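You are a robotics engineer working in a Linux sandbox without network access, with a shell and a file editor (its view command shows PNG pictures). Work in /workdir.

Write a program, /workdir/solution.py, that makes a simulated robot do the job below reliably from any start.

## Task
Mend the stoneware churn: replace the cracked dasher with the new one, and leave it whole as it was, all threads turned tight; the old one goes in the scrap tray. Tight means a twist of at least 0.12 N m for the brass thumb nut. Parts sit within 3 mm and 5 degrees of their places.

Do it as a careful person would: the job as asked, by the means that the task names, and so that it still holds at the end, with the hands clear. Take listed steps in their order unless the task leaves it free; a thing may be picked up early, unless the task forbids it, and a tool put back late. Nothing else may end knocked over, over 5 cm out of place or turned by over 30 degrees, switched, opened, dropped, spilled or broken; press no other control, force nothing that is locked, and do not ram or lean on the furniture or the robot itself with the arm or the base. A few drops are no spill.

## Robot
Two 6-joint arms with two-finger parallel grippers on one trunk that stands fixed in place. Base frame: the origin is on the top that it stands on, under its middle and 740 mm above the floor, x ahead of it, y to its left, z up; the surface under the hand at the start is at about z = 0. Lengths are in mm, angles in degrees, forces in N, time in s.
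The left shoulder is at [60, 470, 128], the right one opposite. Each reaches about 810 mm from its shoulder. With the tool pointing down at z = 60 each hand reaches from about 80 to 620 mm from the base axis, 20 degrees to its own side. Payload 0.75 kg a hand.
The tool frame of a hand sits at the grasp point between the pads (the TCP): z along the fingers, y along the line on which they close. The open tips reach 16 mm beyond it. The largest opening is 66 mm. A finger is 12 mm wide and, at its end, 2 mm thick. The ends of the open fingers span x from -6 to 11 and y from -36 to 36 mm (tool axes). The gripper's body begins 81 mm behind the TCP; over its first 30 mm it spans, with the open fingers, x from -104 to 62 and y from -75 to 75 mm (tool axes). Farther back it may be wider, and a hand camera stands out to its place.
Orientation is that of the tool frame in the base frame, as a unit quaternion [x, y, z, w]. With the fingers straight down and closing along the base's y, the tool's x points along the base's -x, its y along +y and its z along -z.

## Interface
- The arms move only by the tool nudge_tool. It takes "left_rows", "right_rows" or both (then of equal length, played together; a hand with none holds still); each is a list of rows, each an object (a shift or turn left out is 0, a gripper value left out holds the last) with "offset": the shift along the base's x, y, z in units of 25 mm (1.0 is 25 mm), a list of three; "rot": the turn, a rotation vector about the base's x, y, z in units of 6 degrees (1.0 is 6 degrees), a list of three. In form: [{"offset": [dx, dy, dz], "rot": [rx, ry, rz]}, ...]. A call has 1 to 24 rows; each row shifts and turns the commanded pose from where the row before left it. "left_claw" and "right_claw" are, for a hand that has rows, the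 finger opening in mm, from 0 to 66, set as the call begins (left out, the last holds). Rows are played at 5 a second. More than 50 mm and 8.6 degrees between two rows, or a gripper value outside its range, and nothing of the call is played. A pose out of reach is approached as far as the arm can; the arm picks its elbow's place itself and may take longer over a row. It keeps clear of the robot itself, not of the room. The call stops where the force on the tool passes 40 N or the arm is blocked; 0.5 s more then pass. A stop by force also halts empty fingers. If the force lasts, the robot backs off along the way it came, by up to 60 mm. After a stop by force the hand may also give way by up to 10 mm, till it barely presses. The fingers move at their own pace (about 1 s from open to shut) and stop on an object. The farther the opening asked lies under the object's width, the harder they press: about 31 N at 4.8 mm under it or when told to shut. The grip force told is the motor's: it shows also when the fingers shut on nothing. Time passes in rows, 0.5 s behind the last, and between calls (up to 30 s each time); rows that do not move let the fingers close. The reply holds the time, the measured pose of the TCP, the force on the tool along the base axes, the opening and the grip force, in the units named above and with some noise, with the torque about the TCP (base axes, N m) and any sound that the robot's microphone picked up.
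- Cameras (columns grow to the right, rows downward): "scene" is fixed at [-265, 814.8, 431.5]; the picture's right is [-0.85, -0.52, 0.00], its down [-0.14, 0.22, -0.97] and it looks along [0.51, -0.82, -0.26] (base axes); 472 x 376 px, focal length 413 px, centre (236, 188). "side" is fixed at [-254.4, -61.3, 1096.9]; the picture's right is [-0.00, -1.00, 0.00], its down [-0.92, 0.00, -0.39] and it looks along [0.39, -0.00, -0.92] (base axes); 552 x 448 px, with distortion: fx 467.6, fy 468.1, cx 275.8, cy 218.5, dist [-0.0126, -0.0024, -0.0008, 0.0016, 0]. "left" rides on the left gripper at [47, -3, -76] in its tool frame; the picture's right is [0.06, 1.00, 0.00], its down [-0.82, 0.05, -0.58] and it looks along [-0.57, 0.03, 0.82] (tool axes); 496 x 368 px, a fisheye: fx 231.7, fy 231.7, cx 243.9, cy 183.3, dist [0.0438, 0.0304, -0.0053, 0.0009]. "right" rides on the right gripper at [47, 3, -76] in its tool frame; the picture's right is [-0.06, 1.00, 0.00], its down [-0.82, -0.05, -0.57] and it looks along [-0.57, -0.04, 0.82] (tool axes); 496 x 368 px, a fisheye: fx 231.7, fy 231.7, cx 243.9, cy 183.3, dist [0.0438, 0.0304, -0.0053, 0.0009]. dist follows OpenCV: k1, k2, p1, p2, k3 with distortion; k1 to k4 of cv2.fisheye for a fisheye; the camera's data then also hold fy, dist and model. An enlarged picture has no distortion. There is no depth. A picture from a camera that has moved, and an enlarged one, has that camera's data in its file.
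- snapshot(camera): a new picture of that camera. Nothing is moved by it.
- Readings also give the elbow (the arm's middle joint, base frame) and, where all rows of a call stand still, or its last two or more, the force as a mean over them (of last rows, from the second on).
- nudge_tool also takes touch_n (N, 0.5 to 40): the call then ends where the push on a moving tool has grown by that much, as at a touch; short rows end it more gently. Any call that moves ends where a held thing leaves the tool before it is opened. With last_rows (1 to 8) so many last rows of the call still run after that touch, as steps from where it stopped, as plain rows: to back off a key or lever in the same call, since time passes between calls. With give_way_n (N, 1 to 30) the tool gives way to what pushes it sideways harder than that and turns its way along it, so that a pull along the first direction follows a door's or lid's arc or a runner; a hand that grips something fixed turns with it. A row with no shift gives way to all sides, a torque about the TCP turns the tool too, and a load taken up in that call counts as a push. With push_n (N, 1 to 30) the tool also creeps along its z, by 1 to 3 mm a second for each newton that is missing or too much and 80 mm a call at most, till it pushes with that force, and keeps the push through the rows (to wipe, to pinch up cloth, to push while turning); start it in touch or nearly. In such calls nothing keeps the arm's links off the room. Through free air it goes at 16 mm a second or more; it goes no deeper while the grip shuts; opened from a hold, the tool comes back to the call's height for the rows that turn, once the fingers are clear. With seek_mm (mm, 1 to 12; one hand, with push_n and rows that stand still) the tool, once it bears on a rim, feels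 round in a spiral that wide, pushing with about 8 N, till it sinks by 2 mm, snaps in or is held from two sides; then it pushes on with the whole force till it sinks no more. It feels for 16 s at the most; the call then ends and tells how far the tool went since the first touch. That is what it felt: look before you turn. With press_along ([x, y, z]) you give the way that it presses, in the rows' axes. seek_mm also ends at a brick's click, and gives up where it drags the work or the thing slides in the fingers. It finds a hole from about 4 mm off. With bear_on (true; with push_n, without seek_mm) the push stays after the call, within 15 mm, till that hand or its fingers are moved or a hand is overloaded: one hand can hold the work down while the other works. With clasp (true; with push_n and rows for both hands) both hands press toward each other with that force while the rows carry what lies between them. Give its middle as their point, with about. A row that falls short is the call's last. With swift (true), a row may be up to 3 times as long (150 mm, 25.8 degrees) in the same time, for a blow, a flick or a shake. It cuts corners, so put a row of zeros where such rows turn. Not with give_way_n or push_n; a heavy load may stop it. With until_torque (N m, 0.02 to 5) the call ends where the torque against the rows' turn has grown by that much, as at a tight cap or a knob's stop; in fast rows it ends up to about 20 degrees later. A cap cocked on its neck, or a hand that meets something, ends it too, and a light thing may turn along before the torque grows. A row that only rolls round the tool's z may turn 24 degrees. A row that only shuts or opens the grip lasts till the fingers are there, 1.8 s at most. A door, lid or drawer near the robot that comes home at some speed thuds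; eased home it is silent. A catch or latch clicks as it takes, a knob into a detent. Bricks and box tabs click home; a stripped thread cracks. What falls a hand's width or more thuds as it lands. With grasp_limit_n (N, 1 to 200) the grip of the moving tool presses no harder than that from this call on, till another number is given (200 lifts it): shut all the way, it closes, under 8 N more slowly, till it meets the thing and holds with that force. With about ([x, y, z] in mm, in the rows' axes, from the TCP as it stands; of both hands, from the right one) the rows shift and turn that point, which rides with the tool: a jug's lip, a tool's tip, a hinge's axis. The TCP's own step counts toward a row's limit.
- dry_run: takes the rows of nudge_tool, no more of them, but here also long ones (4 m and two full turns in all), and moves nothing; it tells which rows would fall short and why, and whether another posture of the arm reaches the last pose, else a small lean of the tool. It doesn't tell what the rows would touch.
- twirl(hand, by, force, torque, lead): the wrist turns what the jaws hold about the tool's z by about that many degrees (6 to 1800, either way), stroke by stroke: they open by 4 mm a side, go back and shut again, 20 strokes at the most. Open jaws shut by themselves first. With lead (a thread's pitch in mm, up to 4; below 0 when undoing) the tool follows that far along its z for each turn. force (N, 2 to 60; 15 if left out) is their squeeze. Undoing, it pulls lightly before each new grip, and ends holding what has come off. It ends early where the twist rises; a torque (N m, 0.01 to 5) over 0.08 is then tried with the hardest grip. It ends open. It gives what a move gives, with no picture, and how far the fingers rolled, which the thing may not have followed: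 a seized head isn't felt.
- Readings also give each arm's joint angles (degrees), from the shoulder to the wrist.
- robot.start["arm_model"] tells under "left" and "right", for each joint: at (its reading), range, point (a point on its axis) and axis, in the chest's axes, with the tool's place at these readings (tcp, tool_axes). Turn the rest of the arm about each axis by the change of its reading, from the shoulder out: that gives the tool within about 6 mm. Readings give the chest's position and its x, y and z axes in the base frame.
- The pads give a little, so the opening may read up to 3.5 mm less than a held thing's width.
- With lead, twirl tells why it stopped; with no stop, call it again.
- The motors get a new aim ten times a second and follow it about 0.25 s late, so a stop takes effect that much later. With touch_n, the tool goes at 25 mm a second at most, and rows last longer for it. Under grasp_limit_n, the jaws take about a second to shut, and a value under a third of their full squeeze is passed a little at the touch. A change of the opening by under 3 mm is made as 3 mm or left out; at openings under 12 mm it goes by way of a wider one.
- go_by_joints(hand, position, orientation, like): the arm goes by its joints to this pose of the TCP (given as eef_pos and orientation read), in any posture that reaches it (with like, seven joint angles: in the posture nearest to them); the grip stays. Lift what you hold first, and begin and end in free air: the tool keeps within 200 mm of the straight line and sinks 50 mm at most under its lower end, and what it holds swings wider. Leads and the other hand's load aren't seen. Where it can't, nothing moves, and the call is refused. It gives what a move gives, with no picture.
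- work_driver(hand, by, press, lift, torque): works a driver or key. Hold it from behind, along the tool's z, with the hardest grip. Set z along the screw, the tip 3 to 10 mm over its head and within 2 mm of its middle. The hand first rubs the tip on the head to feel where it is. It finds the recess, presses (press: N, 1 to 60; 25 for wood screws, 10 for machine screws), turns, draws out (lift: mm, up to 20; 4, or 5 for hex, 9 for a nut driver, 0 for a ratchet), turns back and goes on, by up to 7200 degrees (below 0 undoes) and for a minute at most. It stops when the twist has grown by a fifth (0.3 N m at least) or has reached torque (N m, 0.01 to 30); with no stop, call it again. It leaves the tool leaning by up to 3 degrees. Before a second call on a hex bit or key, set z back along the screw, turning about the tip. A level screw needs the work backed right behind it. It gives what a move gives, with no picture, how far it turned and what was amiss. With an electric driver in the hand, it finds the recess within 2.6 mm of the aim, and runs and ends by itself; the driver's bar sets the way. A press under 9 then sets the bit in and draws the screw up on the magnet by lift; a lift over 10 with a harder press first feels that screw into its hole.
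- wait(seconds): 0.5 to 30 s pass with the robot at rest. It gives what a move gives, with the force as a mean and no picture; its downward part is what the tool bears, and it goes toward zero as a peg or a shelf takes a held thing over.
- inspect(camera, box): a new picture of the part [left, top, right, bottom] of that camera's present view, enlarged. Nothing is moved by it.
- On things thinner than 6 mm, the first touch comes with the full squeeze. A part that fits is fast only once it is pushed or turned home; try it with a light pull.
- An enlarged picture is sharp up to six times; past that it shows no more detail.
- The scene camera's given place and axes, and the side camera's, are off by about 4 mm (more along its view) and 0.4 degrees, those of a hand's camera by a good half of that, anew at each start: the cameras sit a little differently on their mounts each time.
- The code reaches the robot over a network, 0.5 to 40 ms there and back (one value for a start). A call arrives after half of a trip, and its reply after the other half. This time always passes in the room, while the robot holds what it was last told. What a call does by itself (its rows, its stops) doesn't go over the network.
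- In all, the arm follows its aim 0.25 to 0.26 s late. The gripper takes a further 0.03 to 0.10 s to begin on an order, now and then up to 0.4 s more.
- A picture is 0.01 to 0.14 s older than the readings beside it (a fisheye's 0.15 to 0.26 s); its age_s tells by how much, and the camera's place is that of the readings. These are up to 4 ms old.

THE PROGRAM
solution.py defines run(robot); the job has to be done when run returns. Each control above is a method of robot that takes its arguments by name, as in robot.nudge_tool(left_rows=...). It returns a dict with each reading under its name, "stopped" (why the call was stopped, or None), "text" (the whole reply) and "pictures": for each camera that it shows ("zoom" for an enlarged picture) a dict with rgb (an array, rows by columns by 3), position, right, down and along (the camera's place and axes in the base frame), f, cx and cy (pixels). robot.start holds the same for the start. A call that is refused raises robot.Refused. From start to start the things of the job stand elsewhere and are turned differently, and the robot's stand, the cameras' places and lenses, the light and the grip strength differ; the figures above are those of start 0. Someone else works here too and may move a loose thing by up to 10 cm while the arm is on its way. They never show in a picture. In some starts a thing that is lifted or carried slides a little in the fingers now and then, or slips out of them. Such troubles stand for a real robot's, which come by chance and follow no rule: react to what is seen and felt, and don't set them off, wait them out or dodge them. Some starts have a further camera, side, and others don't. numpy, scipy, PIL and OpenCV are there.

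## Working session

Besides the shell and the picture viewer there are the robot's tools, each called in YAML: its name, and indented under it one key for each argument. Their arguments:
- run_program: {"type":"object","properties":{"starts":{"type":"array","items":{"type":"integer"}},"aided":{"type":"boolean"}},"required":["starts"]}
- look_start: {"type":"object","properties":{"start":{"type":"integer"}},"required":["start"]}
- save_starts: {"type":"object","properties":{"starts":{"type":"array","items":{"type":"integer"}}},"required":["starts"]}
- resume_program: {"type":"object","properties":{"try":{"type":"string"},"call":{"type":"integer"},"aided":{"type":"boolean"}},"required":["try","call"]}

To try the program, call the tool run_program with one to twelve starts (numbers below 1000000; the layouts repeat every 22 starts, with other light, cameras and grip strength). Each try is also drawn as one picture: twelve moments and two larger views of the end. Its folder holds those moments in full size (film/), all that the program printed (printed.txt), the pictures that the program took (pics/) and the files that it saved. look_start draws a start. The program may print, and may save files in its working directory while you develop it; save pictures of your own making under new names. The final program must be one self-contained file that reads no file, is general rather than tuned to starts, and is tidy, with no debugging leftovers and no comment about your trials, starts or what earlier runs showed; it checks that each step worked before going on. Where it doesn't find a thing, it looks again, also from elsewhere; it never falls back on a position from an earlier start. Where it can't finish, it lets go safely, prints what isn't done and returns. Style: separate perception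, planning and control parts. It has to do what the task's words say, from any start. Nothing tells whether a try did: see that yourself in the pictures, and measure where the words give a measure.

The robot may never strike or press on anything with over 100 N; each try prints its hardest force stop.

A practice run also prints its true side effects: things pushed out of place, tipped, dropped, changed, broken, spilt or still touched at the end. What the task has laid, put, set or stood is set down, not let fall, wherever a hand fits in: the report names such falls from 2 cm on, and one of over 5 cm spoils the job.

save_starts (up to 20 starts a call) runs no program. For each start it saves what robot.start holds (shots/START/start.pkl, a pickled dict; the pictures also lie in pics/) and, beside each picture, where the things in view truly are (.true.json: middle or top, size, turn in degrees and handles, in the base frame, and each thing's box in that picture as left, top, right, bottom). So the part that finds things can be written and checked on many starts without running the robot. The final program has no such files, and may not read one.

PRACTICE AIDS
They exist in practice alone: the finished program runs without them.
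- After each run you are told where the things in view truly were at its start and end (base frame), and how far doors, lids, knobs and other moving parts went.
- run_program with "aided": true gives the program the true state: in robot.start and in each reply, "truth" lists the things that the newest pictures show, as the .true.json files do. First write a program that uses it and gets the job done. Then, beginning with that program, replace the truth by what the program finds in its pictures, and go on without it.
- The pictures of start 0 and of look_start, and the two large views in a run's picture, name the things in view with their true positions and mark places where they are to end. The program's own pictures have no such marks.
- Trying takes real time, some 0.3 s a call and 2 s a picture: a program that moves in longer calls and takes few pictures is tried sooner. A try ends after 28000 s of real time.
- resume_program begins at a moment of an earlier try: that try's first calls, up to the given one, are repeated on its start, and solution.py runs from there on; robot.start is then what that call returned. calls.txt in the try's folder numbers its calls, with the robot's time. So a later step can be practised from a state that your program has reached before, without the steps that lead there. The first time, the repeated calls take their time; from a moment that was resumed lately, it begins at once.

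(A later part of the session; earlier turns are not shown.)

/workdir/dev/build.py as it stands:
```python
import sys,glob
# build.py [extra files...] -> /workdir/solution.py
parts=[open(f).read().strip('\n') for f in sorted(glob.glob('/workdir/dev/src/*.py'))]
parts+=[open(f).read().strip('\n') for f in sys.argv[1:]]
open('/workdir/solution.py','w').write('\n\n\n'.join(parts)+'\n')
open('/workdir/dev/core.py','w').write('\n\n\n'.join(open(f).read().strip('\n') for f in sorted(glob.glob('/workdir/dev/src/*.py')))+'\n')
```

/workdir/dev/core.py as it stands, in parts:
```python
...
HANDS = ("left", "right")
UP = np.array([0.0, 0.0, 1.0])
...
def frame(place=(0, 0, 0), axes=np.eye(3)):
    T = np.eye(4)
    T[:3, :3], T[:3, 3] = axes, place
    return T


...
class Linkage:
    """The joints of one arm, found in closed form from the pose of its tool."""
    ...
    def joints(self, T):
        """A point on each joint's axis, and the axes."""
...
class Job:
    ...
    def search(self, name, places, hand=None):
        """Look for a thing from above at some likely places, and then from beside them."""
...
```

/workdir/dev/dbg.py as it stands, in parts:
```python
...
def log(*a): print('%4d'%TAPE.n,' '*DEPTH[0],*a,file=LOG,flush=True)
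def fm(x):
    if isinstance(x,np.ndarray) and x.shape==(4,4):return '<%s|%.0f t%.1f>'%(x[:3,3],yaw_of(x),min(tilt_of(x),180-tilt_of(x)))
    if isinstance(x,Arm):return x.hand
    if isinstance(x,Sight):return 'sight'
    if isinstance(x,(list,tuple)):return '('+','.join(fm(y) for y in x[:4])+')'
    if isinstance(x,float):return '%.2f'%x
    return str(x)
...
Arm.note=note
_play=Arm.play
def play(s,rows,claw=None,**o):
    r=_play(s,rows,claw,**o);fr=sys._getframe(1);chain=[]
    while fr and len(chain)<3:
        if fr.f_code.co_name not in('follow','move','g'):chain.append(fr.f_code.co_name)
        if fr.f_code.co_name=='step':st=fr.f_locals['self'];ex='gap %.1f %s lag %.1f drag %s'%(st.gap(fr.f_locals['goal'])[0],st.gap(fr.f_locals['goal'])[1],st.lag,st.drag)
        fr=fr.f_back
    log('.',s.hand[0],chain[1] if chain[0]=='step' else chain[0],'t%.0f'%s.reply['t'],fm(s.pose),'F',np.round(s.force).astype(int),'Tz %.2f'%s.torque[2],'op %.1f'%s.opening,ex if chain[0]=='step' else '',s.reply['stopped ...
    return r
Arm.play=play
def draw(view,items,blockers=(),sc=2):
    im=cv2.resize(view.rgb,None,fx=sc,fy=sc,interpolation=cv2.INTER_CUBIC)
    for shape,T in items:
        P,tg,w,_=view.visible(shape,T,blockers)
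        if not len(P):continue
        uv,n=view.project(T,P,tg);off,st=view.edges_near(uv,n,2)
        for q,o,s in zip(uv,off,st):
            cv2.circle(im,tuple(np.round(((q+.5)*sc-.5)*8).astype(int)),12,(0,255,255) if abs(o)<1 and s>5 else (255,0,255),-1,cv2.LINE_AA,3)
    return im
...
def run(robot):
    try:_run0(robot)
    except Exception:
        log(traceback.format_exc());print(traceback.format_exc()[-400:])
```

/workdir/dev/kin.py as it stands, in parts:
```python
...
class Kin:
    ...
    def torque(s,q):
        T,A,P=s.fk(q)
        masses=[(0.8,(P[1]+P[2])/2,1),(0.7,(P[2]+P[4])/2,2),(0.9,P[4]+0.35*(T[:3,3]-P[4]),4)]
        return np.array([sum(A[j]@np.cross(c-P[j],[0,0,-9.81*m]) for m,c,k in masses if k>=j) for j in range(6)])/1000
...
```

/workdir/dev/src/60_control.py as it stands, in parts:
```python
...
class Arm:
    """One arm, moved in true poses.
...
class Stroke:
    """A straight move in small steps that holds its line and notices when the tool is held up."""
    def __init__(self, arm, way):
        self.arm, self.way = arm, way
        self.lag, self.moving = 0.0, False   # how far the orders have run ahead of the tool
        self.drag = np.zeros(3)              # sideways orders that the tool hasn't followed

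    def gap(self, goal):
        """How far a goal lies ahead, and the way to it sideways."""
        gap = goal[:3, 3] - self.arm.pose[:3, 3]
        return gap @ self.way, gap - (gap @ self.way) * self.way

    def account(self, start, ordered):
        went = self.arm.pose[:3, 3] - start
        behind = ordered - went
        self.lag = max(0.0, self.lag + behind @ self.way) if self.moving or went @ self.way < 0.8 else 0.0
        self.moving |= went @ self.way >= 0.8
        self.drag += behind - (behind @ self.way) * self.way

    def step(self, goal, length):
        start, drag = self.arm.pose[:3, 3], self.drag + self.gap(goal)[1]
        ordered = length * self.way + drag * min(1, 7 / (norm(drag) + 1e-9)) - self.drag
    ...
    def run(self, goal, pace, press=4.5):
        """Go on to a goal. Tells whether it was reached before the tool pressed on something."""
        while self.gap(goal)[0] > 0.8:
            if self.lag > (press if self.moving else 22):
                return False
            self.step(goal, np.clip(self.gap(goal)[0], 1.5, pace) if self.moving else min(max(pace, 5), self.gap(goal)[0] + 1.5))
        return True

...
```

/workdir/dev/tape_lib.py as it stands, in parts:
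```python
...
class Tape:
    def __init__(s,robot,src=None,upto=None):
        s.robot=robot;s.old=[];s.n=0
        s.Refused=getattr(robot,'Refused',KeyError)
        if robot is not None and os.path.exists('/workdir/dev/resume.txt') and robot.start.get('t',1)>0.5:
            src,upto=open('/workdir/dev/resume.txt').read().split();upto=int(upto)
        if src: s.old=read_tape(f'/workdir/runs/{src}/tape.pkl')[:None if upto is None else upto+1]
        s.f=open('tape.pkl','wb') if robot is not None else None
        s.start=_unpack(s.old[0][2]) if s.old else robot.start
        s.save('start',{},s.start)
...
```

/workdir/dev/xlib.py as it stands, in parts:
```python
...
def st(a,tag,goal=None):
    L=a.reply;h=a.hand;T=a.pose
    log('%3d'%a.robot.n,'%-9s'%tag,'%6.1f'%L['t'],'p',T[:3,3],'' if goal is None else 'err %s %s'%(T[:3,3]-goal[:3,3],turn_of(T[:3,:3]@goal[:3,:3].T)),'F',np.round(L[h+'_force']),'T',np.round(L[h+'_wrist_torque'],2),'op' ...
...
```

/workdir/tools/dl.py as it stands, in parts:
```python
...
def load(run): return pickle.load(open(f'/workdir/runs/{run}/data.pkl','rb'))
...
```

```bash
cd /workdir; sed -n 17,200p runs/015_start4/log.txt | grep -v '^  File\|^    ' | cut -c1-220; sed -n 17,200p runs/015_start4/log.txt | grep '^ *[0-9]' | cut -c1-230
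```

```text
  23   . r travel t29 <[ 227.4 -104.2  330.4]|-115 t0.5> F [ -6 -12 -11] Tz 0.04 op 66.0  
  24   > search churn (<[190.   0.   0.]|60 t0.0>,<[190.   0.   0.]|150 t0.0>,<[190. -15.   0.]|0 t0.0>,<[180.  -5.   0.]|90 t0.0>)
  25    . r travel t31 <[178.5 -56.8 312.4]|-106 t3.2> F [-2 -6 -3] Tz -0.01 op 66.0  
  26    # observe churn True m 0.86 s 1.00 <[178.1 -11.7  -0. ]|-117 t0.0> d [ 1.2 -0.   0.   0.   0.  -0.1]  TRUE(25) [189.0, -11.0] z[0.0, 153.0] yaw -119.0 tilt 0
  26    # find churn True m 0.86 s 1.00 <[178.1 -11.7  -0. ]|-117 t0.0>   TRUE(25) [189.0, -11.0] z[0.0, 153.0] yaw -119.0 tilt 0
  26   < search (sight)
  26   > search churn (<[178.1 -11.7  -0. ]|-117 t0.0>) left
  27    . r travel t36 <[ 346.1 -403.1  319.3]|-167 t0.9> F [9 2 5] Tz -0.02 op 66.0  
  28    . r travel t38 <[ 329.9 -448.5  334. ]|-175 t0.2> F [9 1 5] Tz 0.09 op 66.0  
  29    . l travel t42 <[206.1  89.7 313.1]|112 t4.3> F [-4 12 -9] Tz 0.00 op 66.0  
  30    . l travel t43 <[161.6  53.2 310.6]|104 t4.9> F [ -3  14 -10] Tz 0.00 op 66.0  
  31    # observe churn True m 0.81 s 1.00 <[185.3 -13.4  -0. ]|-118 t0.0> d [-0.1  0.8  0.  -0.  -0.  -0.1]  TRUE(30) [189.0, -11.0] z[0.0, 153.0] yaw -119.0 tilt 0
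  31    # find churn True m 0.81 s 1.00 <[185.3 -13.4  -0. ]|-118 t0.0> d [-1.8  7.2  0.  -0.  -0.  -1. ]  TRUE(30) [189.0, -11.0] z[0.0, 153.0] yaw -119.0 tilt 0
  31   < search (sight)
  31   # colour leaflet True <[470.  80.   0.]|80 t0.0> TRUE(30) [460.0, 79.0] z[0.0, 265.0] yaw -97.0 tilt 0
  31   # colour tray True <[ 295. -295.    0.]|120 t0.0> TRUE(30) [295.0, -293.0] z[0.0, 35.0] yaw -59.0 tilt 0
  31   > search tray (<[ 295. -295.    0.]|120 t0.0>,<[ 295. -305.    0.]|30 t0.0>,<[ 300. -315.    0.]|150 t0.0>)
  32    . l travel t52 <[343.1 403.4 328. ]|167 t0.2> F [ 9 -3  6] Tz 0.05 op 66.0  
  33    . l travel t53 <[329.4 448.2 329.3]|175 t0.1> F [ 9 -1  6] Tz 0.10 op 66.0  
  34    . r travel t54 <[ 295.3 -354.5  317.1]|-155 t0.0> F [7 3 5] Tz -0.03 op 66.0  
  35    . r travel t56 <[ 273.2 -314.1  309.7]|-143 t0.1> F [7 5 7] Tz 0.00 op 66.0  
  36    # colour tray True <[ 295. -295.    0.]|120 t0.0> TRUE(35) [295.0, -293.0] z[0.0, 35.0] yaw -59.0 tilt 0
  36   < search (sight)
  36   > search new dasher (<[  15. -265.    0.]|80 t0.0>,<[ 35. 645.   0.]|30 t0.0>,<[ 65. 615.   0.]|0 t0.0>,<[ 65. 650.   0.]|40 t0.0>)
  37    . r travel t59 <[  56.8 -237.9  311.2]|-90 t3.4> F [0 8 5] Tz 0.06 op 66.0  
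  38    . r travel t61 <[  11.2 -256.   311.1]|-77 t5.3> F [0 8 4] Tz -0.01 op 66.0  
  39    # observe new dasher True m 0.91 s 1.00 <[   9.8 -260.4    0. ]|74 t0.1> d [-1.7 -1.9  0.   0.   0.  -4.8]  TRUE(38) [13.0, -255.0] z[0.0, 111.0] yaw -14.0 tilt 0
  39    # find new dasher True m 0.91 s 1.00 <[   9.8 -260.4    0. ]|74 t0.1>   TRUE(38) [13.0, -255.0] z[0.0, 111.0] yaw -14.0 tilt 0
  39   < search (sight)
  39  > get_to_know_churn
  40   . r travel t64 <[132.1 -57.5 230.5]|-101 t1.0> F [ -3 -11  -3] Tz -0.04 op 50.0  
  41   . r travel t65 <[182.1 -15.  214.4]|-105 t0.3> F [ -4 -14  -5] Tz 0.03 op 50.0  
  42   # observe churn True m 0.86 s 0.90 <[184.9 -13.9  -0. ]|-118 t0.1> d [-4.   1.6 -0.   0.   0.   2.2]  TRUE(41) [189.0, -11.0] z[0.0, 153.0] yaw -119.0 tilt 0
  42   # measure crank True m 0.77 s 0.72 <[184.6 -13.8 128.9]|-119 t0.6> d [ 0.1 -0.1 -0.1 -0.7  0.1 -0.1] off <[  0.1  -0.1 128.9]|-0 t0.7> TRUE(41) [176.0, -34.0] z[126.0, 172.0] yaw -119.0 tilt 3
  42   # measure lid True m 0.91 s 0.70 <[184.7 -13.9  99.9]|-118 t0.3> d [ 0.1  0.  -0.1  0.3 -0.1  0. ] off <[ 0.1  0.  99.9]|-0 t0.3> TRUE(41) [189.0, -11.0] z[100.0, 128.0] yaw -119.0 tilt 0
  42   # measure nut True m 0.88 s 1.00 <[184.7 -13.6 142.2]|-118 t0.1> d [-0.2 -0.1  0.2  0.  -0.   0. ] off <[ -0.2  -0.1 142.2]|-0 t0.0> TRUE(41) [189.0, -11.0] z[142.0, 154.0] yaw -119.0 tilt 0
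  43   . r travel t68 <[188.  -12.2 208. ]|-49 t0.8> F [ -4 -12  -4] Tz -0.07 op 50.0  
  44   . r travel t69 <[184.9 -11.3 200. ]|-35 t0.6> F [2 7 4] Tz 0.01 op 50.0  
  45   # observe churn True m 0.84 s 0.91 <[185.  -13.9  -0. ]|-118 t0.1> d [-0.   0.1  0.  -0.  -0.   0.1]  TRUE(44) [189.0, -11.0] z[0.0, 153.0] yaw -119.0 tilt 0
  45   # measure crank True m 0.84 s 0.81 <[184.6 -13.9 129.2]|-119 t2.2> d [ 0.1 -0.1  0.2  0.7  2.2 -0.2] off <[  0.1  -0.2 129.2]|-0 t2.2> TRUE(44) [176.0, -34.0] z[126.0, 172.0] yaw -119.0 tilt 3
  45   # measure lid True m 0.91 s 0.65 <[184.8 -13.9 100. ]|-118 t0.2> d [ 0.  -0.1  0.1 -0.1  0.1  0. ] off <[  0.1  -0.1 100. ]|0 t0.2> TRUE(44) [189.0, -11.0] z[100.0, 128.0] yaw -119.0 tilt 0
  45   # measure nut True m 0.91 s 1.00 <[184.9 -13.4 142.4]|-118 t0.1> d [-0.2 -0.   0.2 -0.   0.  -0. ] off <[ -0.4  -0.1 142.4]|0 t0.0> TRUE(44) [189.0, -11.0] z[142.0, 154.0] yaw -119.0 tilt 0
  46   . r travel t74 <[184.9 -14.9 210.2]|-162 t1.8> F [ -4 -13  -7] Tz 0.02 op 50.0  
  47   . r travel t75 <[183.3 -12.1 195.9]|-175 t1.1> F [1 8 3] Tz 0.04 op 50.0  
  48   # observe churn True m 0.83 s 0.91 <[184.8 -14.2  -0. ]|-118 t0.1> d [ 0.3  0.  -0.   0.   0.  -0.1]  TRUE(47) [189.0, -11.0] z[0.0, 153.0] yaw -119.0 tilt 0
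  48   # measure crank True m 0.84 s 0.74 <[184.7 -14.3 129. ]|-119 t2.9> d [-0.   0.3 -0.2  0.2  0.6 -0.1] off <[  0.1   0.1 129. ]|-0 t2.9> TRUE(47) [176.0, -34.0] z[126.0, 172.0] yaw -119.0 tilt 3
  48   # measure lid True m 0.94 s 0.62 <[184.6 -14.2  99.8]|-118 t0.3> d [-0.  -0.  -0.1 -0.  -0.2 -0. ] off <[ 0.1 -0.1 99.9]|-0 t0.3> TRUE(47) [189.0, -11.0] z[100.0, 128.0] yaw -119.0 tilt 0
  48   # measure nut True m 0.75 s 1.00 <[184.7 -14.  142.4]|-118 t0.2> d [ 0.2  0.   0.   0.   0.2 -0. ] off <[ -0.2  -0.1 142.4]|0 t0.2> TRUE(47) [189.0, -11.0] z[142.0, 154.0] yaw -119.0 tilt 0
  48  > undo_nut
  48   > take_hold right nut <[184.6 -14.  163.9]|105 t0.0>
  49    . r grip t76 <[183.4 -12.2 196.2]|-175 t1.2> F [1 5 2] Tz 0.06 op 40.0  
  49    > regard right churn <[184.6 -14.  218.9]|105 t0.0>
  50     . r travel t79 <[186.9 -13.9 214.9]|118 t1.7> F [-1 -6 -4] Tz 0.04 op 40.0  
  51     . r travel t80 <[183.7 -12.5 215.3]|105 t0.8> F [ 0  1 -3] Tz 0.02 op 40.0  
  52     # observe churn True m 0.85 s 0.83 <[184.8 -14.   -0. ]|-119 t0.1> d [-0.2 -0.1  0.   0.  -0.  -0.1]  TRUE(51) [189.0, -11.0] z[0.0, 153.0] yaw -119.0 tilt 0
  52    < regard sight
  53    # measure nut True m 0.77 s 1.00 <[184.7 -13.5 142.6]|-119 t0.3> d [-0.2 -0.1  0.2  0.2 -0.1 -0. ] off <[ -0.3  -0.2 142.6]|-0 t0.2> TRUE(51) [189.0, -11.0] z[142.0, 154.0] yaw -119.0 tilt 0
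  54    . r run t81 <[184.3 -14.3 197.8]|105 t0.7> F [ 4 17  4] Tz -0.01 op 40.0 gap 8.7 [0.3 0.8 0. ] lag 0.0 drag [0. 0. 0.] 
  55    . r run t82 <[184.5 -13.5 187.7]|104 t0.1> F [ 4 16  5] Tz -0.05 op 40.0 gap -1.4 [ 0.1 -0.   0. ] lag 0.0 drag [0.3 0.8 0. ] 
  56    . r run t83 <[184.4 -13.5 179.8]|104 t0.2> F [ 4 16  2] Tz -0.05 op 40.0 gap 9.7 [0.2 0.  0. ] lag 0.0 drag [0.4 0.8 0. ] 
  57    . r run t83 <[184.3 -14.5 172.2]|105 t0.1> F [ 4 15  3] Tz -0.01 op 40.0 gap 2.1 [0.3 1.  0. ] lag 0.1 drag [0.6 0.8 0. ] 
  58    . r run t84 <[184.3 -14.2 170.9]|105 t0.1> F [ 4 14  3] Tz 0.01 op 40.0 gap 0.8 [0.3 0.7 0. ] lag 0.5 drag [0.8 1.8 0. ] 
  59    . r run t85 <[184.8 -13.  170.2]|105 t0.5> F [ 2 11  3] Tz -0.04 op 40.0 gap 6.1 [-0.2 -0.5  0. ] lag 1.3 drag [1.1 2.6 0. ] 
  59   ! take_hold Trouble("the fingers didn't get down round the nut")
  59  ! undo_nut Trouble("the fingers didn't get down round the nut")
  59  Traceback (most recent call last):
<run_path>.Trouble: the fingers didn't get down round the nut

  23   . r travel t29 <[ 227.4 -104.2  330.4]|-115 t0.5> F [ -6 -12 -11] Tz 0.04 op 66.0  
  24   > search churn (<[190.   0.   0.]|60 t0.0>,<[190.   0.   0.]|150 t0.0>,<[190. -15.   0.]|0 t0.0>,<[180.  -5.   0.]|90 t0.0>)
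  25    . r travel t31 <[178.5 -56.8 312.4]|-106 t3.2> F [-2 -6 -3] Tz -0.01 op 66.0  
  26    # observe churn True m 0.86 s 1.00 <[178.1 -11.7  -0. ]|-117 t0.0> d [ 1.2 -0.   0.   0.   0.  -0.1]  TRUE(25) [189.0, -11.0] z[0.0, 153.0] yaw -119.0 tilt 0
  26    # find churn True m 0.86 s 1.00 <[178.1 -11.7  -0. ]|-117 t0.0>   TRUE(25) [189.0, -11.0] z[0.0, 153.0] yaw -119.0 tilt 0
  26   < search (sight)
  26   > search churn (<[178.1 -11.7  -0. ]|-117 t0.0>) left
  27    . r travel t36 <[ 346.1 -403.1  319.3]|-167 t0.9> F [9 2 5] Tz -0.02 op 66.0  
  28    . r travel t38 <[ 329.9 -448.5  334. ]|-175 t0.2> F [9 1 5] Tz 0.09 op 66.0  
  29    . l travel t42 <[206.1  89.7 313.1]|112 t4.3> F [-4 12 -9] Tz 0.00 op 66.0  
  30    . l travel t43 <[161.6  53.2 310.6]|104 t4.9> F [ -3  14 -10] Tz 0.00 op 66.0  
  31    # observe churn True m 0.81 s 1.00 <[185.3 -13.4  -0. ]|-118 t0.0> d [-0.1  0.8  0.  -0.  -0.  -0.1]  TRUE(30) [189.0, -11.0] z[0.0, 153.0] yaw -119.0 tilt 0
  31    # find churn True m 0.81 s 1.00 <[185.3 -13.4  -0. ]|-118 t0.0> d [-1.8  7.2  0.  -0.  -0.  -1. ]  TRUE(30) [189.0, -11.0] z[0.0, 153.0] yaw -119.0 tilt 0
  31   < search (sight)
  31   # colour leaflet True <[470.  80.   0.]|80 t0.0> TRUE(30) [460.0, 79.0] z[0.0, 265.0] yaw -97.0 tilt 0
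  31   # colour tray True <[ 295. -295.    0.]|120 t0.0> TRUE(30) [295.0, -293.0] z[0.0, 35.0] yaw -59.0 tilt 0
  31   > search tray (<[ 295. -295.    0.]|120 t0.0>,<[ 295. -305.    0.]|30 t0.0>,<[ 300. -315.    0.]|150 t0.0>)
  32    . l travel t52 <[343.1 403.4 328. ]|167 t0.2> F [ 9 -3  6] Tz 0.05 op 66.0  
  33    . l travel t53 <[329.4 448.2 329.3]|175 t0.1> F [ 9 -1  6] Tz 0.10 op 66.0  
  34    . r travel t54 <[ 295.3 -354.5  317.1]|-155 t0.0> F [7 3 5] Tz -0.03 op 66.0  
  35    . r travel t56 <[ 273.2 -314.1  309.7]|-143 t0.1> F [7 5 7] Tz 0.00 op 66.0  
  36    # colour tray True <[ 295. -295.    0.]|120 t0.0> TRUE(35) [295.0, -293.0] z[0.0, 35.0] yaw -59.0 tilt 0
  36   < search (sight)
  36   > search new dasher (<[  15. -265.    0.]|80 t0.0>,<[ 35. 645.   0.]|30 t0.0>,<[ 65. 615.   0.]|0 t0.0>,<[ 65. 650.   0.]|40 t0.0>)
  37    . r travel t59 <[  56.8 -237.9  311.2]|-90 t3.4> F [0 8 5] Tz 0.06 op 66.0  
  38    . r travel t61 <[  11.2 -256.   311.1]|-77 t5.3> F [0 8 4] Tz -0.01 op 66.0  
  39    # observe new dasher True m 0.91 s 1.00 <[   9.8 -260.4    0. ]|74 t0.1> d [-1.7 -1.9  0.   0.   0.  -4.8]  TRUE(38) [13.0, -255.0] z[0.0, 111.0] yaw -14.0 tilt 0
  39    # find new dasher True m 0.91 s 1.00 <[   9.8 -260.4    0. ]|74 t0.1>   TRUE(38) [13.0, -255.0] z[0.0, 111.0] yaw -14.0 tilt 0
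  39   < search (sight)
  39  > get_to_know_churn
  40   . r travel t64 <[132.1 -57.5 230.5]|-101 t1.0> F [ -3 -11  -3] Tz -0.04 op 50.0  
  41   . r travel t65 <[182.1 -15.  214.4]|-105 t0.3> F [ -4 -14  -5] Tz 0.03 op 50.0  
  42   # observe churn True m 0.86 s 0.90 <[184.9 -13.9  -0. ]|-118 t0.1> d [-4.   1.6 -0.   0.   0.   2.2]  TRUE(41) [189.0, -11.0] z[0.0, 153.0] yaw -119.0 tilt 0
  42   # measure crank True m 0.77 s 0.72 <[184.6 -13.8 128.9]|-119 t0.6> d [ 0.1 -0.1 -0.1 -0.7  0.1 -0.1] off <[  0.1  -0.1 128.9]|-0 t0.7> TRUE(41) [176.0, -34.0] z[126.0, 172.0] yaw -119.0 tilt 3
  42   # measure lid True m 0.91 s 0.70 <[184.7 -13.9  99.9]|-118 t0.3> d [ 0.1  0.  -0.1  0.3 -0.1  0. ] off <[ 0.1  0.  99.9]|-0 t0.3> TRUE(41) [189.0, -11.0] z[100.0, 128.0] yaw -119.0 tilt 0
  42   # measure nut True m 0.88 s 1.00 <[184.7 -13.6 142.2]|-118 t0.1> d [-0.2 -0.1  0.2  0.  -0.   0. ] off <[ -0.2  -0.1 142.2]|-0 t0.0> TRUE(41) [189.0, -11.0] z[142.0, 154.0] yaw -119.0 tilt 0
  43   . r travel t68 <[188.  -12.2 208. ]|-49 t0.8> F [ -4 -12  -4] Tz -0.07 op 50.0  
  44   . r travel t69 <[184.9 -11.3 200. ]|-35 t0.6> F [2 7 4] Tz 0.01 op 50.0  
  45   # observe churn True m 0.84 s 0.91 <[185.  -13.9  -0. ]|-118 t0.1> d [-0.   0.1  0.  -0.  -0.   0.1]  TRUE(44) [189.0, -11.0] z[0.0, 153.0] yaw -119.0 tilt 0
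  45   # measure crank True m 0.84 s 0.81 <[184.6 -13.9 129.2]|-119 t2.2> d [ 0.1 -0.1  0.2  0.7  2.2 -0.2] off <[  0.1  -0.2 129.2]|-0 t2.2> TRUE(44) [176.0, -34.0] z[126.0, 172.0] yaw -119.0 tilt 3
  45   # measure lid True m 0.91 s 0.65 <[184.8 -13.9 100. ]|-118 t0.2> d [ 0.  -0.1  0.1 -0.1  0.1  0. ] off <[  0.1  -0.1 100. ]|0 t0.2> TRUE(44) [189.0, -11.0] z[100.0, 128.0] yaw -119.0 tilt 0
  45   # measure nut True m 0.91 s 1.00 <[184.9 -13.4 142.4]|-118 t0.1> d [-0.2 -0.   0.2 -0.   0.  -0. ] off <[ -0.4  -0.1 142.4]|0 t0.0> TRUE(44) [189.0, -11.0] z[142.0, 154.0] yaw -119.0 tilt 0
  46   . r travel t74 <[184.9 -14.9 210.2]|-162 t1.8> F [ -4 -13  -7] Tz 0.02 op 50.0  
  47   . r travel t75 <[183.3 -12.1 195.9]|-175 t1.1> F [1 8 3] Tz 0.04 op 50.0  
  48   # observe churn True m 0.83 s 0.91 <[184.8 -14.2  -0. ]|-118 t0.1> d [ 0.3  0.  -0.   0.   0.  -0.1]  TRUE(47) [189.0, -11.0] z[0.0, 153.0] yaw -119.0 tilt 0
  48   # measure crank True m 0.84 s 0.74 <[184.7 -14.3 129. ]|-119 t2.9> d [-0.   0.3 -0.2  0.2  0.6 -0.1] off <[  0.1   0.1 129. ]|-0 t2.9> TRUE(47) [176.0, -34.0] z[126.0, 172.0] yaw -119.0 tilt 3
  48   # measure lid True m 0.94 s 0.62 <[184.6 -14.2  99.8]|-118 t0.3> d [-0.  -0.  -0.1 -0.  -0.2 -0. ] off <[ 0.1 -0.1 99.9]|-0 t0.3> TRUE(47) [189.0, -11.0] z[100.0, 128.0] yaw -119.0 tilt 0
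  48   # measure nut True m 0.75 s 1.00 <[184.7 -14.  142.4]|-118 t0.2> d [ 0.2  0.   0.   0.   0.2 -0. ] off <[ -0.2  -0.1 142.4]|0 t0.2> TRUE(47) [189.0, -11.0] z[142.0, 154.0] yaw -119.0 tilt 0
  48  > undo_nut
  48   > take_hold right nut <[184.6 -14.  163.9]|105 t0.0>
  49    . r grip t76 <[183.4 -12.2 196.2]|-175 t1.2> F [1 5 2] Tz 0.06 op 40.0  
  49    > regard right churn <[184.6 -14.  218.9]|105 t0.0>
  50     . r travel t79 <[186.9 -13.9 214.9]|118 t1.7> F [-1 -6 -4] Tz 0.04 op 40.0  
  51     . r travel t80 <[183.7 -12.5 215.3]|105 t0.8> F [ 0  1 -3] Tz 0.02 op 40.0  
  52     # observe churn True m 0.85 s 0.83 <[184.8 -14.   -0. ]|-119 t0.1> d [-0.2 -0.1  0.   0.  -0.  -0.1]  TRUE(51) [189.0, -11.0] z[0.0, 153.0] yaw -119.0 tilt 0
  52    < regard sight
  53    # measure nut True m 0.77 s 1.00 <[184.7 -13.5 142.6]|-119 t0.3> d [-0.2 -0.1  0.2  0.2 -0.1 -0. ] off <[ -0.3  -0.2 142.6]|-0 t0.2> TRUE(51) [189.0, -11.0] z[142.0, 154.0] yaw -119.0 tilt 0
  54    . r run t81 <[184.3 -14.3 197.8]|105 t0.7> F [ 4 17  4] Tz -0.01 op 40.0 gap 8.7 [0.3 0.8 0. ] lag 0.0 drag [0. 0. 0.] 
  55    . r run t82 <[184.5 -13.5 187.7]|104 t0.1> F [ 4 16  5] Tz -0.05 op 40.0 gap -1.4 [ 0.1 -0.   0. ] lag 0.0 drag [0.3 0.8 0. ] 
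  56    . r run t83 <[184.4 -13.5 179.8]|104 t0.2> F [ 4 16  2] Tz -0.05 op 40.0 gap 9.7 [0.2 0.  0. ] lag 0.0 drag [0.4 0.8 0. ] 
  57    . r run t83 <[184.3 -14.5 172.2]|105 t0.1> F [ 4 15  3] Tz -0.01 op 40.0 gap 2.1 [0.3 1.  0. ] lag 0.1 drag [0.6 0.8 0. ] 
  58    . r run t84 <[184.3 -14.2 170.9]|105 t0.1> F [ 4 14  3] Tz 0.01 op 40.0 gap 0.8 [0.3 0.7 0. ] lag 0.5 drag [0.8 1.8 0. ] 
  59    . r run t85 <[184.8 -13.  170.2]|105 t0.5> F [ 2 11  3] Tz -0.04 op 40.0 gap 6.1 [-0.2 -0.5  0. ] lag 1.3 drag [1.1 2.6 0. ] 
  59   ! take_hold Trouble("the fingers didn't get down round the nut")
  59  ! undo_nut Trouble("the fingers didn't get down round the nut")
  59  Traceback (most recent call last):
```

```bash
cd /workdir/dev; cat > ../tools/l.py <<'E'
#!/usr/bin/env python
# l.py RUN from to [filter-regex] : compact log view
import sys,re,glob
run=glob.glob('/workdir/runs/'+sys.argv[1]+'*')[0];a=int(sys.argv[2]) if sys.argv[2:] else 0;b=int(sys.argv[3]) if sys.argv[3:] else 9999;f=sys.argv[4] if sys.argv[4:] else '.'
for l in open(run+'/log.txt'):
    m=re.match(r' *(\d+) ',l)
    if not m or not a<=int(m[1])<=b or not re.search(f,l):continue
    l=re.sub(r' +',' ',l.strip()).replace('[ ','[').replace(' ]',']').replace('-0. ','0 ').replace('. ',' ').replace('.]',']').replace(' True','').replace('.0,',',').replace('.0]',']')
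    if not sys.argv[5:]:l=re.sub(r'TRUE.*','',l)
    print(l[:230])
E
chmod +x ../tools/l.py; cat tape_lib.py | head -20; cat > t_fric.py <<'E'
import sys,pickle,numpy as np
from core import *
np.set_printoptions(precision=2,suppress=True,linewidth=200)
def tape(run):
    out=[];f=open(f'/workdir/runs/{run}/tape.pkl','rb')
    while True:
        try:out.append(pickle.load(f))
        except EOFError:return out
def taus(link,r,h):
    T=frame(r[h+'_eef_pos'],Rotation.from_quat(r[h+'_orientation']).as_matrix());P,A=link.joints(T)
    F,M=np.array(r[h+'_force']),np.array(r[h+'_wrist_torque'])
    return np.array([a@(M+np.cross((T[:3,3]-p)/1000,F)) for p,a in zip(P,A)]),np.array([a@np.cross((T[:3,3]-p)/1000,UP) for p,a in zip(P,A)]),T
if __name__=='__main__':
    t=tape(sys.argv[1]);L={h:Linkage(t[0][2],h) for h in HANDS}
    for n,(name,kw,r) in enumerate(t):
        if name=='nudge_tool' and int(sys.argv[2])<=n<=int(sys.argv[3]):
            h='left' if 'left_rows' in kw else 'right';tau,j,T=taus(L[h],r,h)
            print(n,h[0],T[:3,3].round(1),tau,j[1:3],np.array(r[h+'_joint angles'])[[0,1,3,5]],r[h+'_force'])
E
python t_fric.py 015_start4 20 60
```

```text
import cv2,numpy as np
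# ---- record / replay ----
import os,pickle,json
def _pack(r):
    r=dict(r)
    if r.get('pictures'): r['pictures']={k:{**p,'rgb':cv2.imencode('.png',np.ascontiguousarray(p['rgb']))[1]} for k,p in r['pictures'].items()}
    return r
def _unpack(r):
    r=dict(r)
    if r.get('pictures'): r['pictures']={k:{**p,'rgb':cv2.imdecode(p['rgb'],1)} for k,p in r['pictures'].items()}
    return r
def read_tape(path):
    out=[]
    with open(path,'rb') as f:
        while True:
            try: out.append(pickle.load(f))
            except EOFError: return out
class TapeEnd(BaseException): pass
class Tape:
    def __init__(s,robot,src=None,upto=None):
20 r [   0.4 -257.2  330.1] [-0.19  0.12 -2.26 -0.13 -1.53 -0.02] [-0.22 -0.25] [105.6 -16.7  88.4 118.3] [-1.1, 7.3, 5.0]
22 r [ 173.8 -123.9  331. ] [-0.05  0.77  3.03 -0.08  2.19  0.02] [-0.36 -0.27] [ 71.9   6.1  62.2 113.3] [-3.0, -9.4, -6.9]
23 r [ 227.4 -104.2  330.4] [ 0.05  1.42  3.8   0.07  2.46 -0.04] [-0.4  -0.27] [ 65.4  13.5  52.1 114.1] [-5.7, -12.4, -11.1]
25 r [178.5 -56.8 312.4] [-0.07  0.36  1.6  -0.07  1.53  0.01] [-0.43 -0.29] [ 73.9  16.1  51.9 108.8] [-1.5, -5.7, -2.6]
27 r [ 357.5 -401.6  319.2] [-0.03  0.29 -2.57 -0.04 -1.97  0.02] [-0.31 -0.29] [ 13.1  -9.2  82.7 104.6] [9.3, 2.1, 4.9]
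28 r [ 341.4 -448.7  334.2] [ 0.26  0.4  -2.52  0.18 -2.08 -0.09] [-0.28 -0.29] [  4.7 -13.4  84.  106.3] [9.3, 1.3, 4.9]
29 l [206.1  89.7 313.1] [0.03 1.11 3.77 0.04 2.5  0.  ] [-0.41 -0.3 ] [ 69.    9.7  61.2 104.9] [-4.5, 11.9, -8.9]
30 l [161.6  53.2 310.6] [0.3  1.42 4.12 0.13 2.77 0.  ] [-0.43 -0.3 ] [ 76.4  14.2  55.2 105.7] [-2.8, 14.4, -10.3]
32 l [341.7 405.1 326.7] [-0.09 -0.16 -3.01 -0.05 -2.15 -0.05] [-0.29 -0.28] [ 12.2 -10.1  82.2 108.6] [9.1, -2.6, 6.1]
33 l [327.8 449.3 328.1] [ 0.02 -0.19 -2.97 -0.02 -2.07 -0.09] [-0.27 -0.28] [  3.4 -13.7  85.4 109.3] [8.8, -1.0, 6.1]
34 r [ 304.1 -346.8  317.3] [-0.23  0.21 -2.18 -0.23 -1.45  0.03] [-0.27 -0.3 ] [ 27.1 -15.9  89.6 103.3] [7.0, 2.7, 4.7]
35 r [ 280.5 -305.   309.9] [-0.05 -0.16 -2.96 -0.01 -1.5   0.  ] [-0.28 -0.3 ] [ 36.9 -15.8  91.  102.1] [7.0, 5.0, 7.3]
37 r [  54.  -226.6  310.9] [-0.09 -0.07 -2.75 -0.03 -1.92 -0.06] [-0.24 -0.29] [ 91.8 -19.3  93.9 106.1] [0.4, 8.1, 5.1]
38 r [   6.3 -245.5  310.5] [-0.44  0.14 -2.27 -0.43 -1.74  0.02] [-0.23 -0.28] [103.8 -20.6  95.1 108. ] [0.1, 7.6, 3.9]
40 r [136.  -44.3 229.6] [0.44 0.62 3.4  0.21 2.63 0.04] [-0.43 -0.31] [79.9 12.9 72.9 91.9] [-3.1, -11.1, -3.4]
41 r [187.3  -2.4 213.4] [ 0.15  1.03  3.82  0.02  2.72 -0.03] [-0.48 -0.31] [74.7 23.3 60.3 92.7] [-4.1, -14.1, -5.3]
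43 r [186.5  -0.3 208.5] [0.14 0.81 3.08 0.   2.18 0.06] [-0.49 -0.31] [74.7 24.5 59.4 93.4] [-3.6, -11.7, -4.3]
44 r [183.3   0.6 200.5] [ 0.   -0.97 -2.07  0.01 -1.16 -0.01] [-0.49 -0.31] [75.3 24.5 60.9 92.1] [1.8, 6.8, 3.6]
46 r [182.9  -3.4 210.7] [ 0.01  1.84  4.08 -0.06  2.56 -0.02] [-0.48 -0.3 ] [75.8 24.6 58.8 95. ] [-3.5, -13.4, -6.7]
47 r [181.3  -0.6 196.5] [ 0.38 -0.65 -2.07  0.08 -1.33 -0.04] [-0.48 -0.31] [75.7 24.7 61.4 92.1] [1.3, 7.8, 3.0]
49 r [181.7  -0.7 196.5] [ 0.29 -0.36 -1.4   0.17 -0.97 -0.06] [-0.48 -0.31] [75.7 24.7 61.4 92.1] [0.9, 5.4, 1.8]
50 r [185.2  -2.4 215.3] [-0.38  1.3   2.04 -0.02  1.02 -0.03] [-0.48 -0.3 ] [75.7 24.6 57.9 95.3] [-0.7, -6.0, -4.2]
51 r [182.   -1.  215.7] [ 0.39  1.24  0.54  0.1  -0.27 -0.02] [-0.48 -0.31] [75.7 24.6 57.9 95.2] [-0.5, 1.1, -2.6]
54 r [182.6  -2.9 198.3] [ 0.2  -0.59 -4.13  0.02 -3.2   0.01] [-0.48 -0.31] [75.5 23.8 62.6 91.3] [3.9, 16.6, 4.2]
55 r [182.9  -2.1 188.3] [ 0.29 -0.97 -4.33  0.07 -3.07  0.05] [-0.48 -0.31] [75.4 23.3 65.3 88.3] [3.5, 16.1, 4.6]
56 r [182.8  -2.1 180.4] [ 0.17 -0.05 -3.74  0.02 -2.98  0.05] [-0.48 -0.31] [75.4 23.2 66.9 86.7] [3.7, 15.9, 2.5]
57 r [182.7  -3.1 172.8] [-0.1  -0.3  -3.75 -0.02 -2.84  0.01] [-0.48 -0.31] [75.4 23.2 68.4 85.5] [4.1, 14.9, 2.6]
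58 r [182.7  -2.8 171.5] [-0.26 -0.61 -3.81 -0.08 -2.7  -0.01] [-0.48 -0.31] [75.4 23.1 68.7 85.1] [4.3, 14.2, 3.2]
59 r [183.2  -1.6 170.9] [ 0.17 -0.82 -3.14  0.12 -2.    0.04] [-0.48 -0.31] [75.4 23.1 68.8 84.6] [2.5, 11.2, 3.4]
```

```bash
cd /workdir/dev; python - <<'E'
p='src/60_control.py';s=open(p).read()
s=s.replace("""        self.drag = np.zeros(3)              # sideways orders that the tool hasn't followed
""","""        self.drag = np.zeros(3)              # sideways orders that the tool hasn't followed
        self.friction = 0.0                  # the force against the way that is read in free air

    @property
    def push(self):
        return -self.way @ self.arm.force - self.friction

    def held_up(self, press):
        \"\"\"Whether the tool bears on something, and doesn't merely stick in its joints.\"\"\"
        return self.lag > (22 if not self.moving else press if self.push > 3.5 else press + 7)
""")
s=s.replace("""        self.drag += behind - (behind @ self.way) * self.way
""","""        self.drag += behind - (behind @ self.way) * self.way
        if self.lag < 1:
            self.friction += self.push
""")
s=s.replace("            if self.lag > (press if self.moving else 22):","            if self.held_up(press):")
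open(p,'w').write(s)
p='dbg.py';s=open(p).read()
a=s.index("_play=Arm.play");b=s.index("def draw(")
s=s[:a]+'''_play=Arm.play
def play(s,rows,claw=None,**o):
    r=_play(s,rows,claw,**o);fr=sys._getframe(1);chain=[]
    while fr and len(chain)<3:
        if fr.f_code.co_name not in('follow','move','g'):chain.append(fr.f_code.co_name)
        fr=fr.f_back
    MSG[:]=['.',s.hand[0],chain[0],fm(s.pose),'F',np.round(s.force).astype(int),'Tz %.2f'%s.torque[2],'op %.1f'%s.opening,s.reply['stopped'] or '']
    if chain[0]!='step' or not r:log(*MSG)
    return r
MSG=[]
Arm.play=play
_step=Stroke.step
def step(st,goal,length):
    _step(st,goal,length);log('.',MSG[1],'s%.1f'%length,MSG[3],MSG[5],'gap %.1f %s lag %.1f push %.0f'%(st.gap(goal)[0],st.gap(goal)[1][:2],st.lag,st.push))
Stroke.step=step
'''+s[b:]
s=s.replace("print(traceback.format_exc()[-400:])","print(traceback.format_exc().strip().split('\\n')[-1][-200:])")
open(p,'w').write(s)
E
python build.py dbg.py tape.py
```

```text
(no output)
```

run_program:
  starts: [4,0]
  aided: true

```text
start 4: the program ran to its end; ended at 267 s after 206 calls; force stops 0; side effects: crock lid is still touched; picture: runs/016_start4/film.png
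truly, at the start (base frame, mm): stoneware churn middle [189.0, -11.0, 77.0], turned -119.0 degrees; new dasher middle [13.0, -255.0, 56.0], turned -14.0 degrees; wooden churn lid middle [189.0, -11.0, 114.0], turned -119.0 degrees; red churn crank middle [176.0, -34.0, 149.0], turned -119.0 degrees; brass thumb nut middle [189.0, -11.0, 148.0], turned -119.0 degrees; crock scrap top [295.0, -293.0, 4.0], turned -59.0 degrees; scrap tray middle [295.0, -293.0, 18.0], turned -59.0 degrees
truly, at the end (base frame, mm): stoneware churn middle [189.0, -11.0, 77.0], turned -119.0 degrees; new dasher middle [13.0, -255.0, 56.0], turned -14.0 degrees; wooden churn lid middle [190.0, -10.0, 160.0], turned -118.0 degrees; red churn crank middle [346.0, -487.0, 21.0], turned 177.0 degrees; brass thumb nut middle [248.0, -186.0, 6.0], turned 11.0 degrees; cracked dasher middle [189.0, -12.0, 86.0], turned -118.0 degrees; crock scrap top [297.0, -302.0, 4.0], turned -59.0 degrees; leaflet middle [460.0, 79.0, 133.0], turned -97.0 degrees; scrap tray middle [297.0, -302.0, 18.0], turned -59.0 degrees
<run_path>.Trouble: the lid didn't come off

start 0: the program ran to its end; ended at 359 s after 295 calls; force stops 0; side effects: none; picture: runs/016_start0/film.png
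truly, at the start (base frame, mm): stoneware churn middle [148.0, 242.0, 77.0], turned -92.0 degrees; new dasher middle [197.0, -1.0, 56.0], turned -63.0 degrees; wooden churn lid middle [148.0, 242.0, 114.0], turned -92.0 degrees; red churn crank middle [147.0, 216.0, 149.0], turned -92.0 degrees; brass thumb nut middle [148.0, 242.0, 148.0], turned -92.0 degrees; crock scrap top [103.0, -232.0, 4.0], turned -74.0 degrees; leaflet middle [441.0, 28.0, 133.0], turned -100.0 degrees; scrap tray middle [103.0, -232.0, 18.0], turned -74.0 degrees
truly, at the end (base frame, mm): stoneware churn middle [147.0, 243.0, 77.0], turned -92.0 degrees; new dasher middle [197.0, -1.0, 56.0], turned -63.0 degrees; wooden churn lid middle [342.0, 392.0, 14.0], turned -32.0 degrees; red churn crank middle [367.0, 601.0, 21.0], turned 21.0 degrees; brass thumb nut middle [302.0, 251.0, 6.0], turned 154.0 degrees; cracked dasher middle [102.0, 71.0, 56.0], turned -92.0 degrees; crock scrap top [103.0, -232.0, 4.0], turned -74.0 degrees; scrap tray middle [103.0, -232.0, 18.0], turned -74.0 degrees; leaflet middle [441.0, 28.0, 133.0], turned -100.0 degrees
<run_path>.Trouble: the fingers didn't get down round the old dasher
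```

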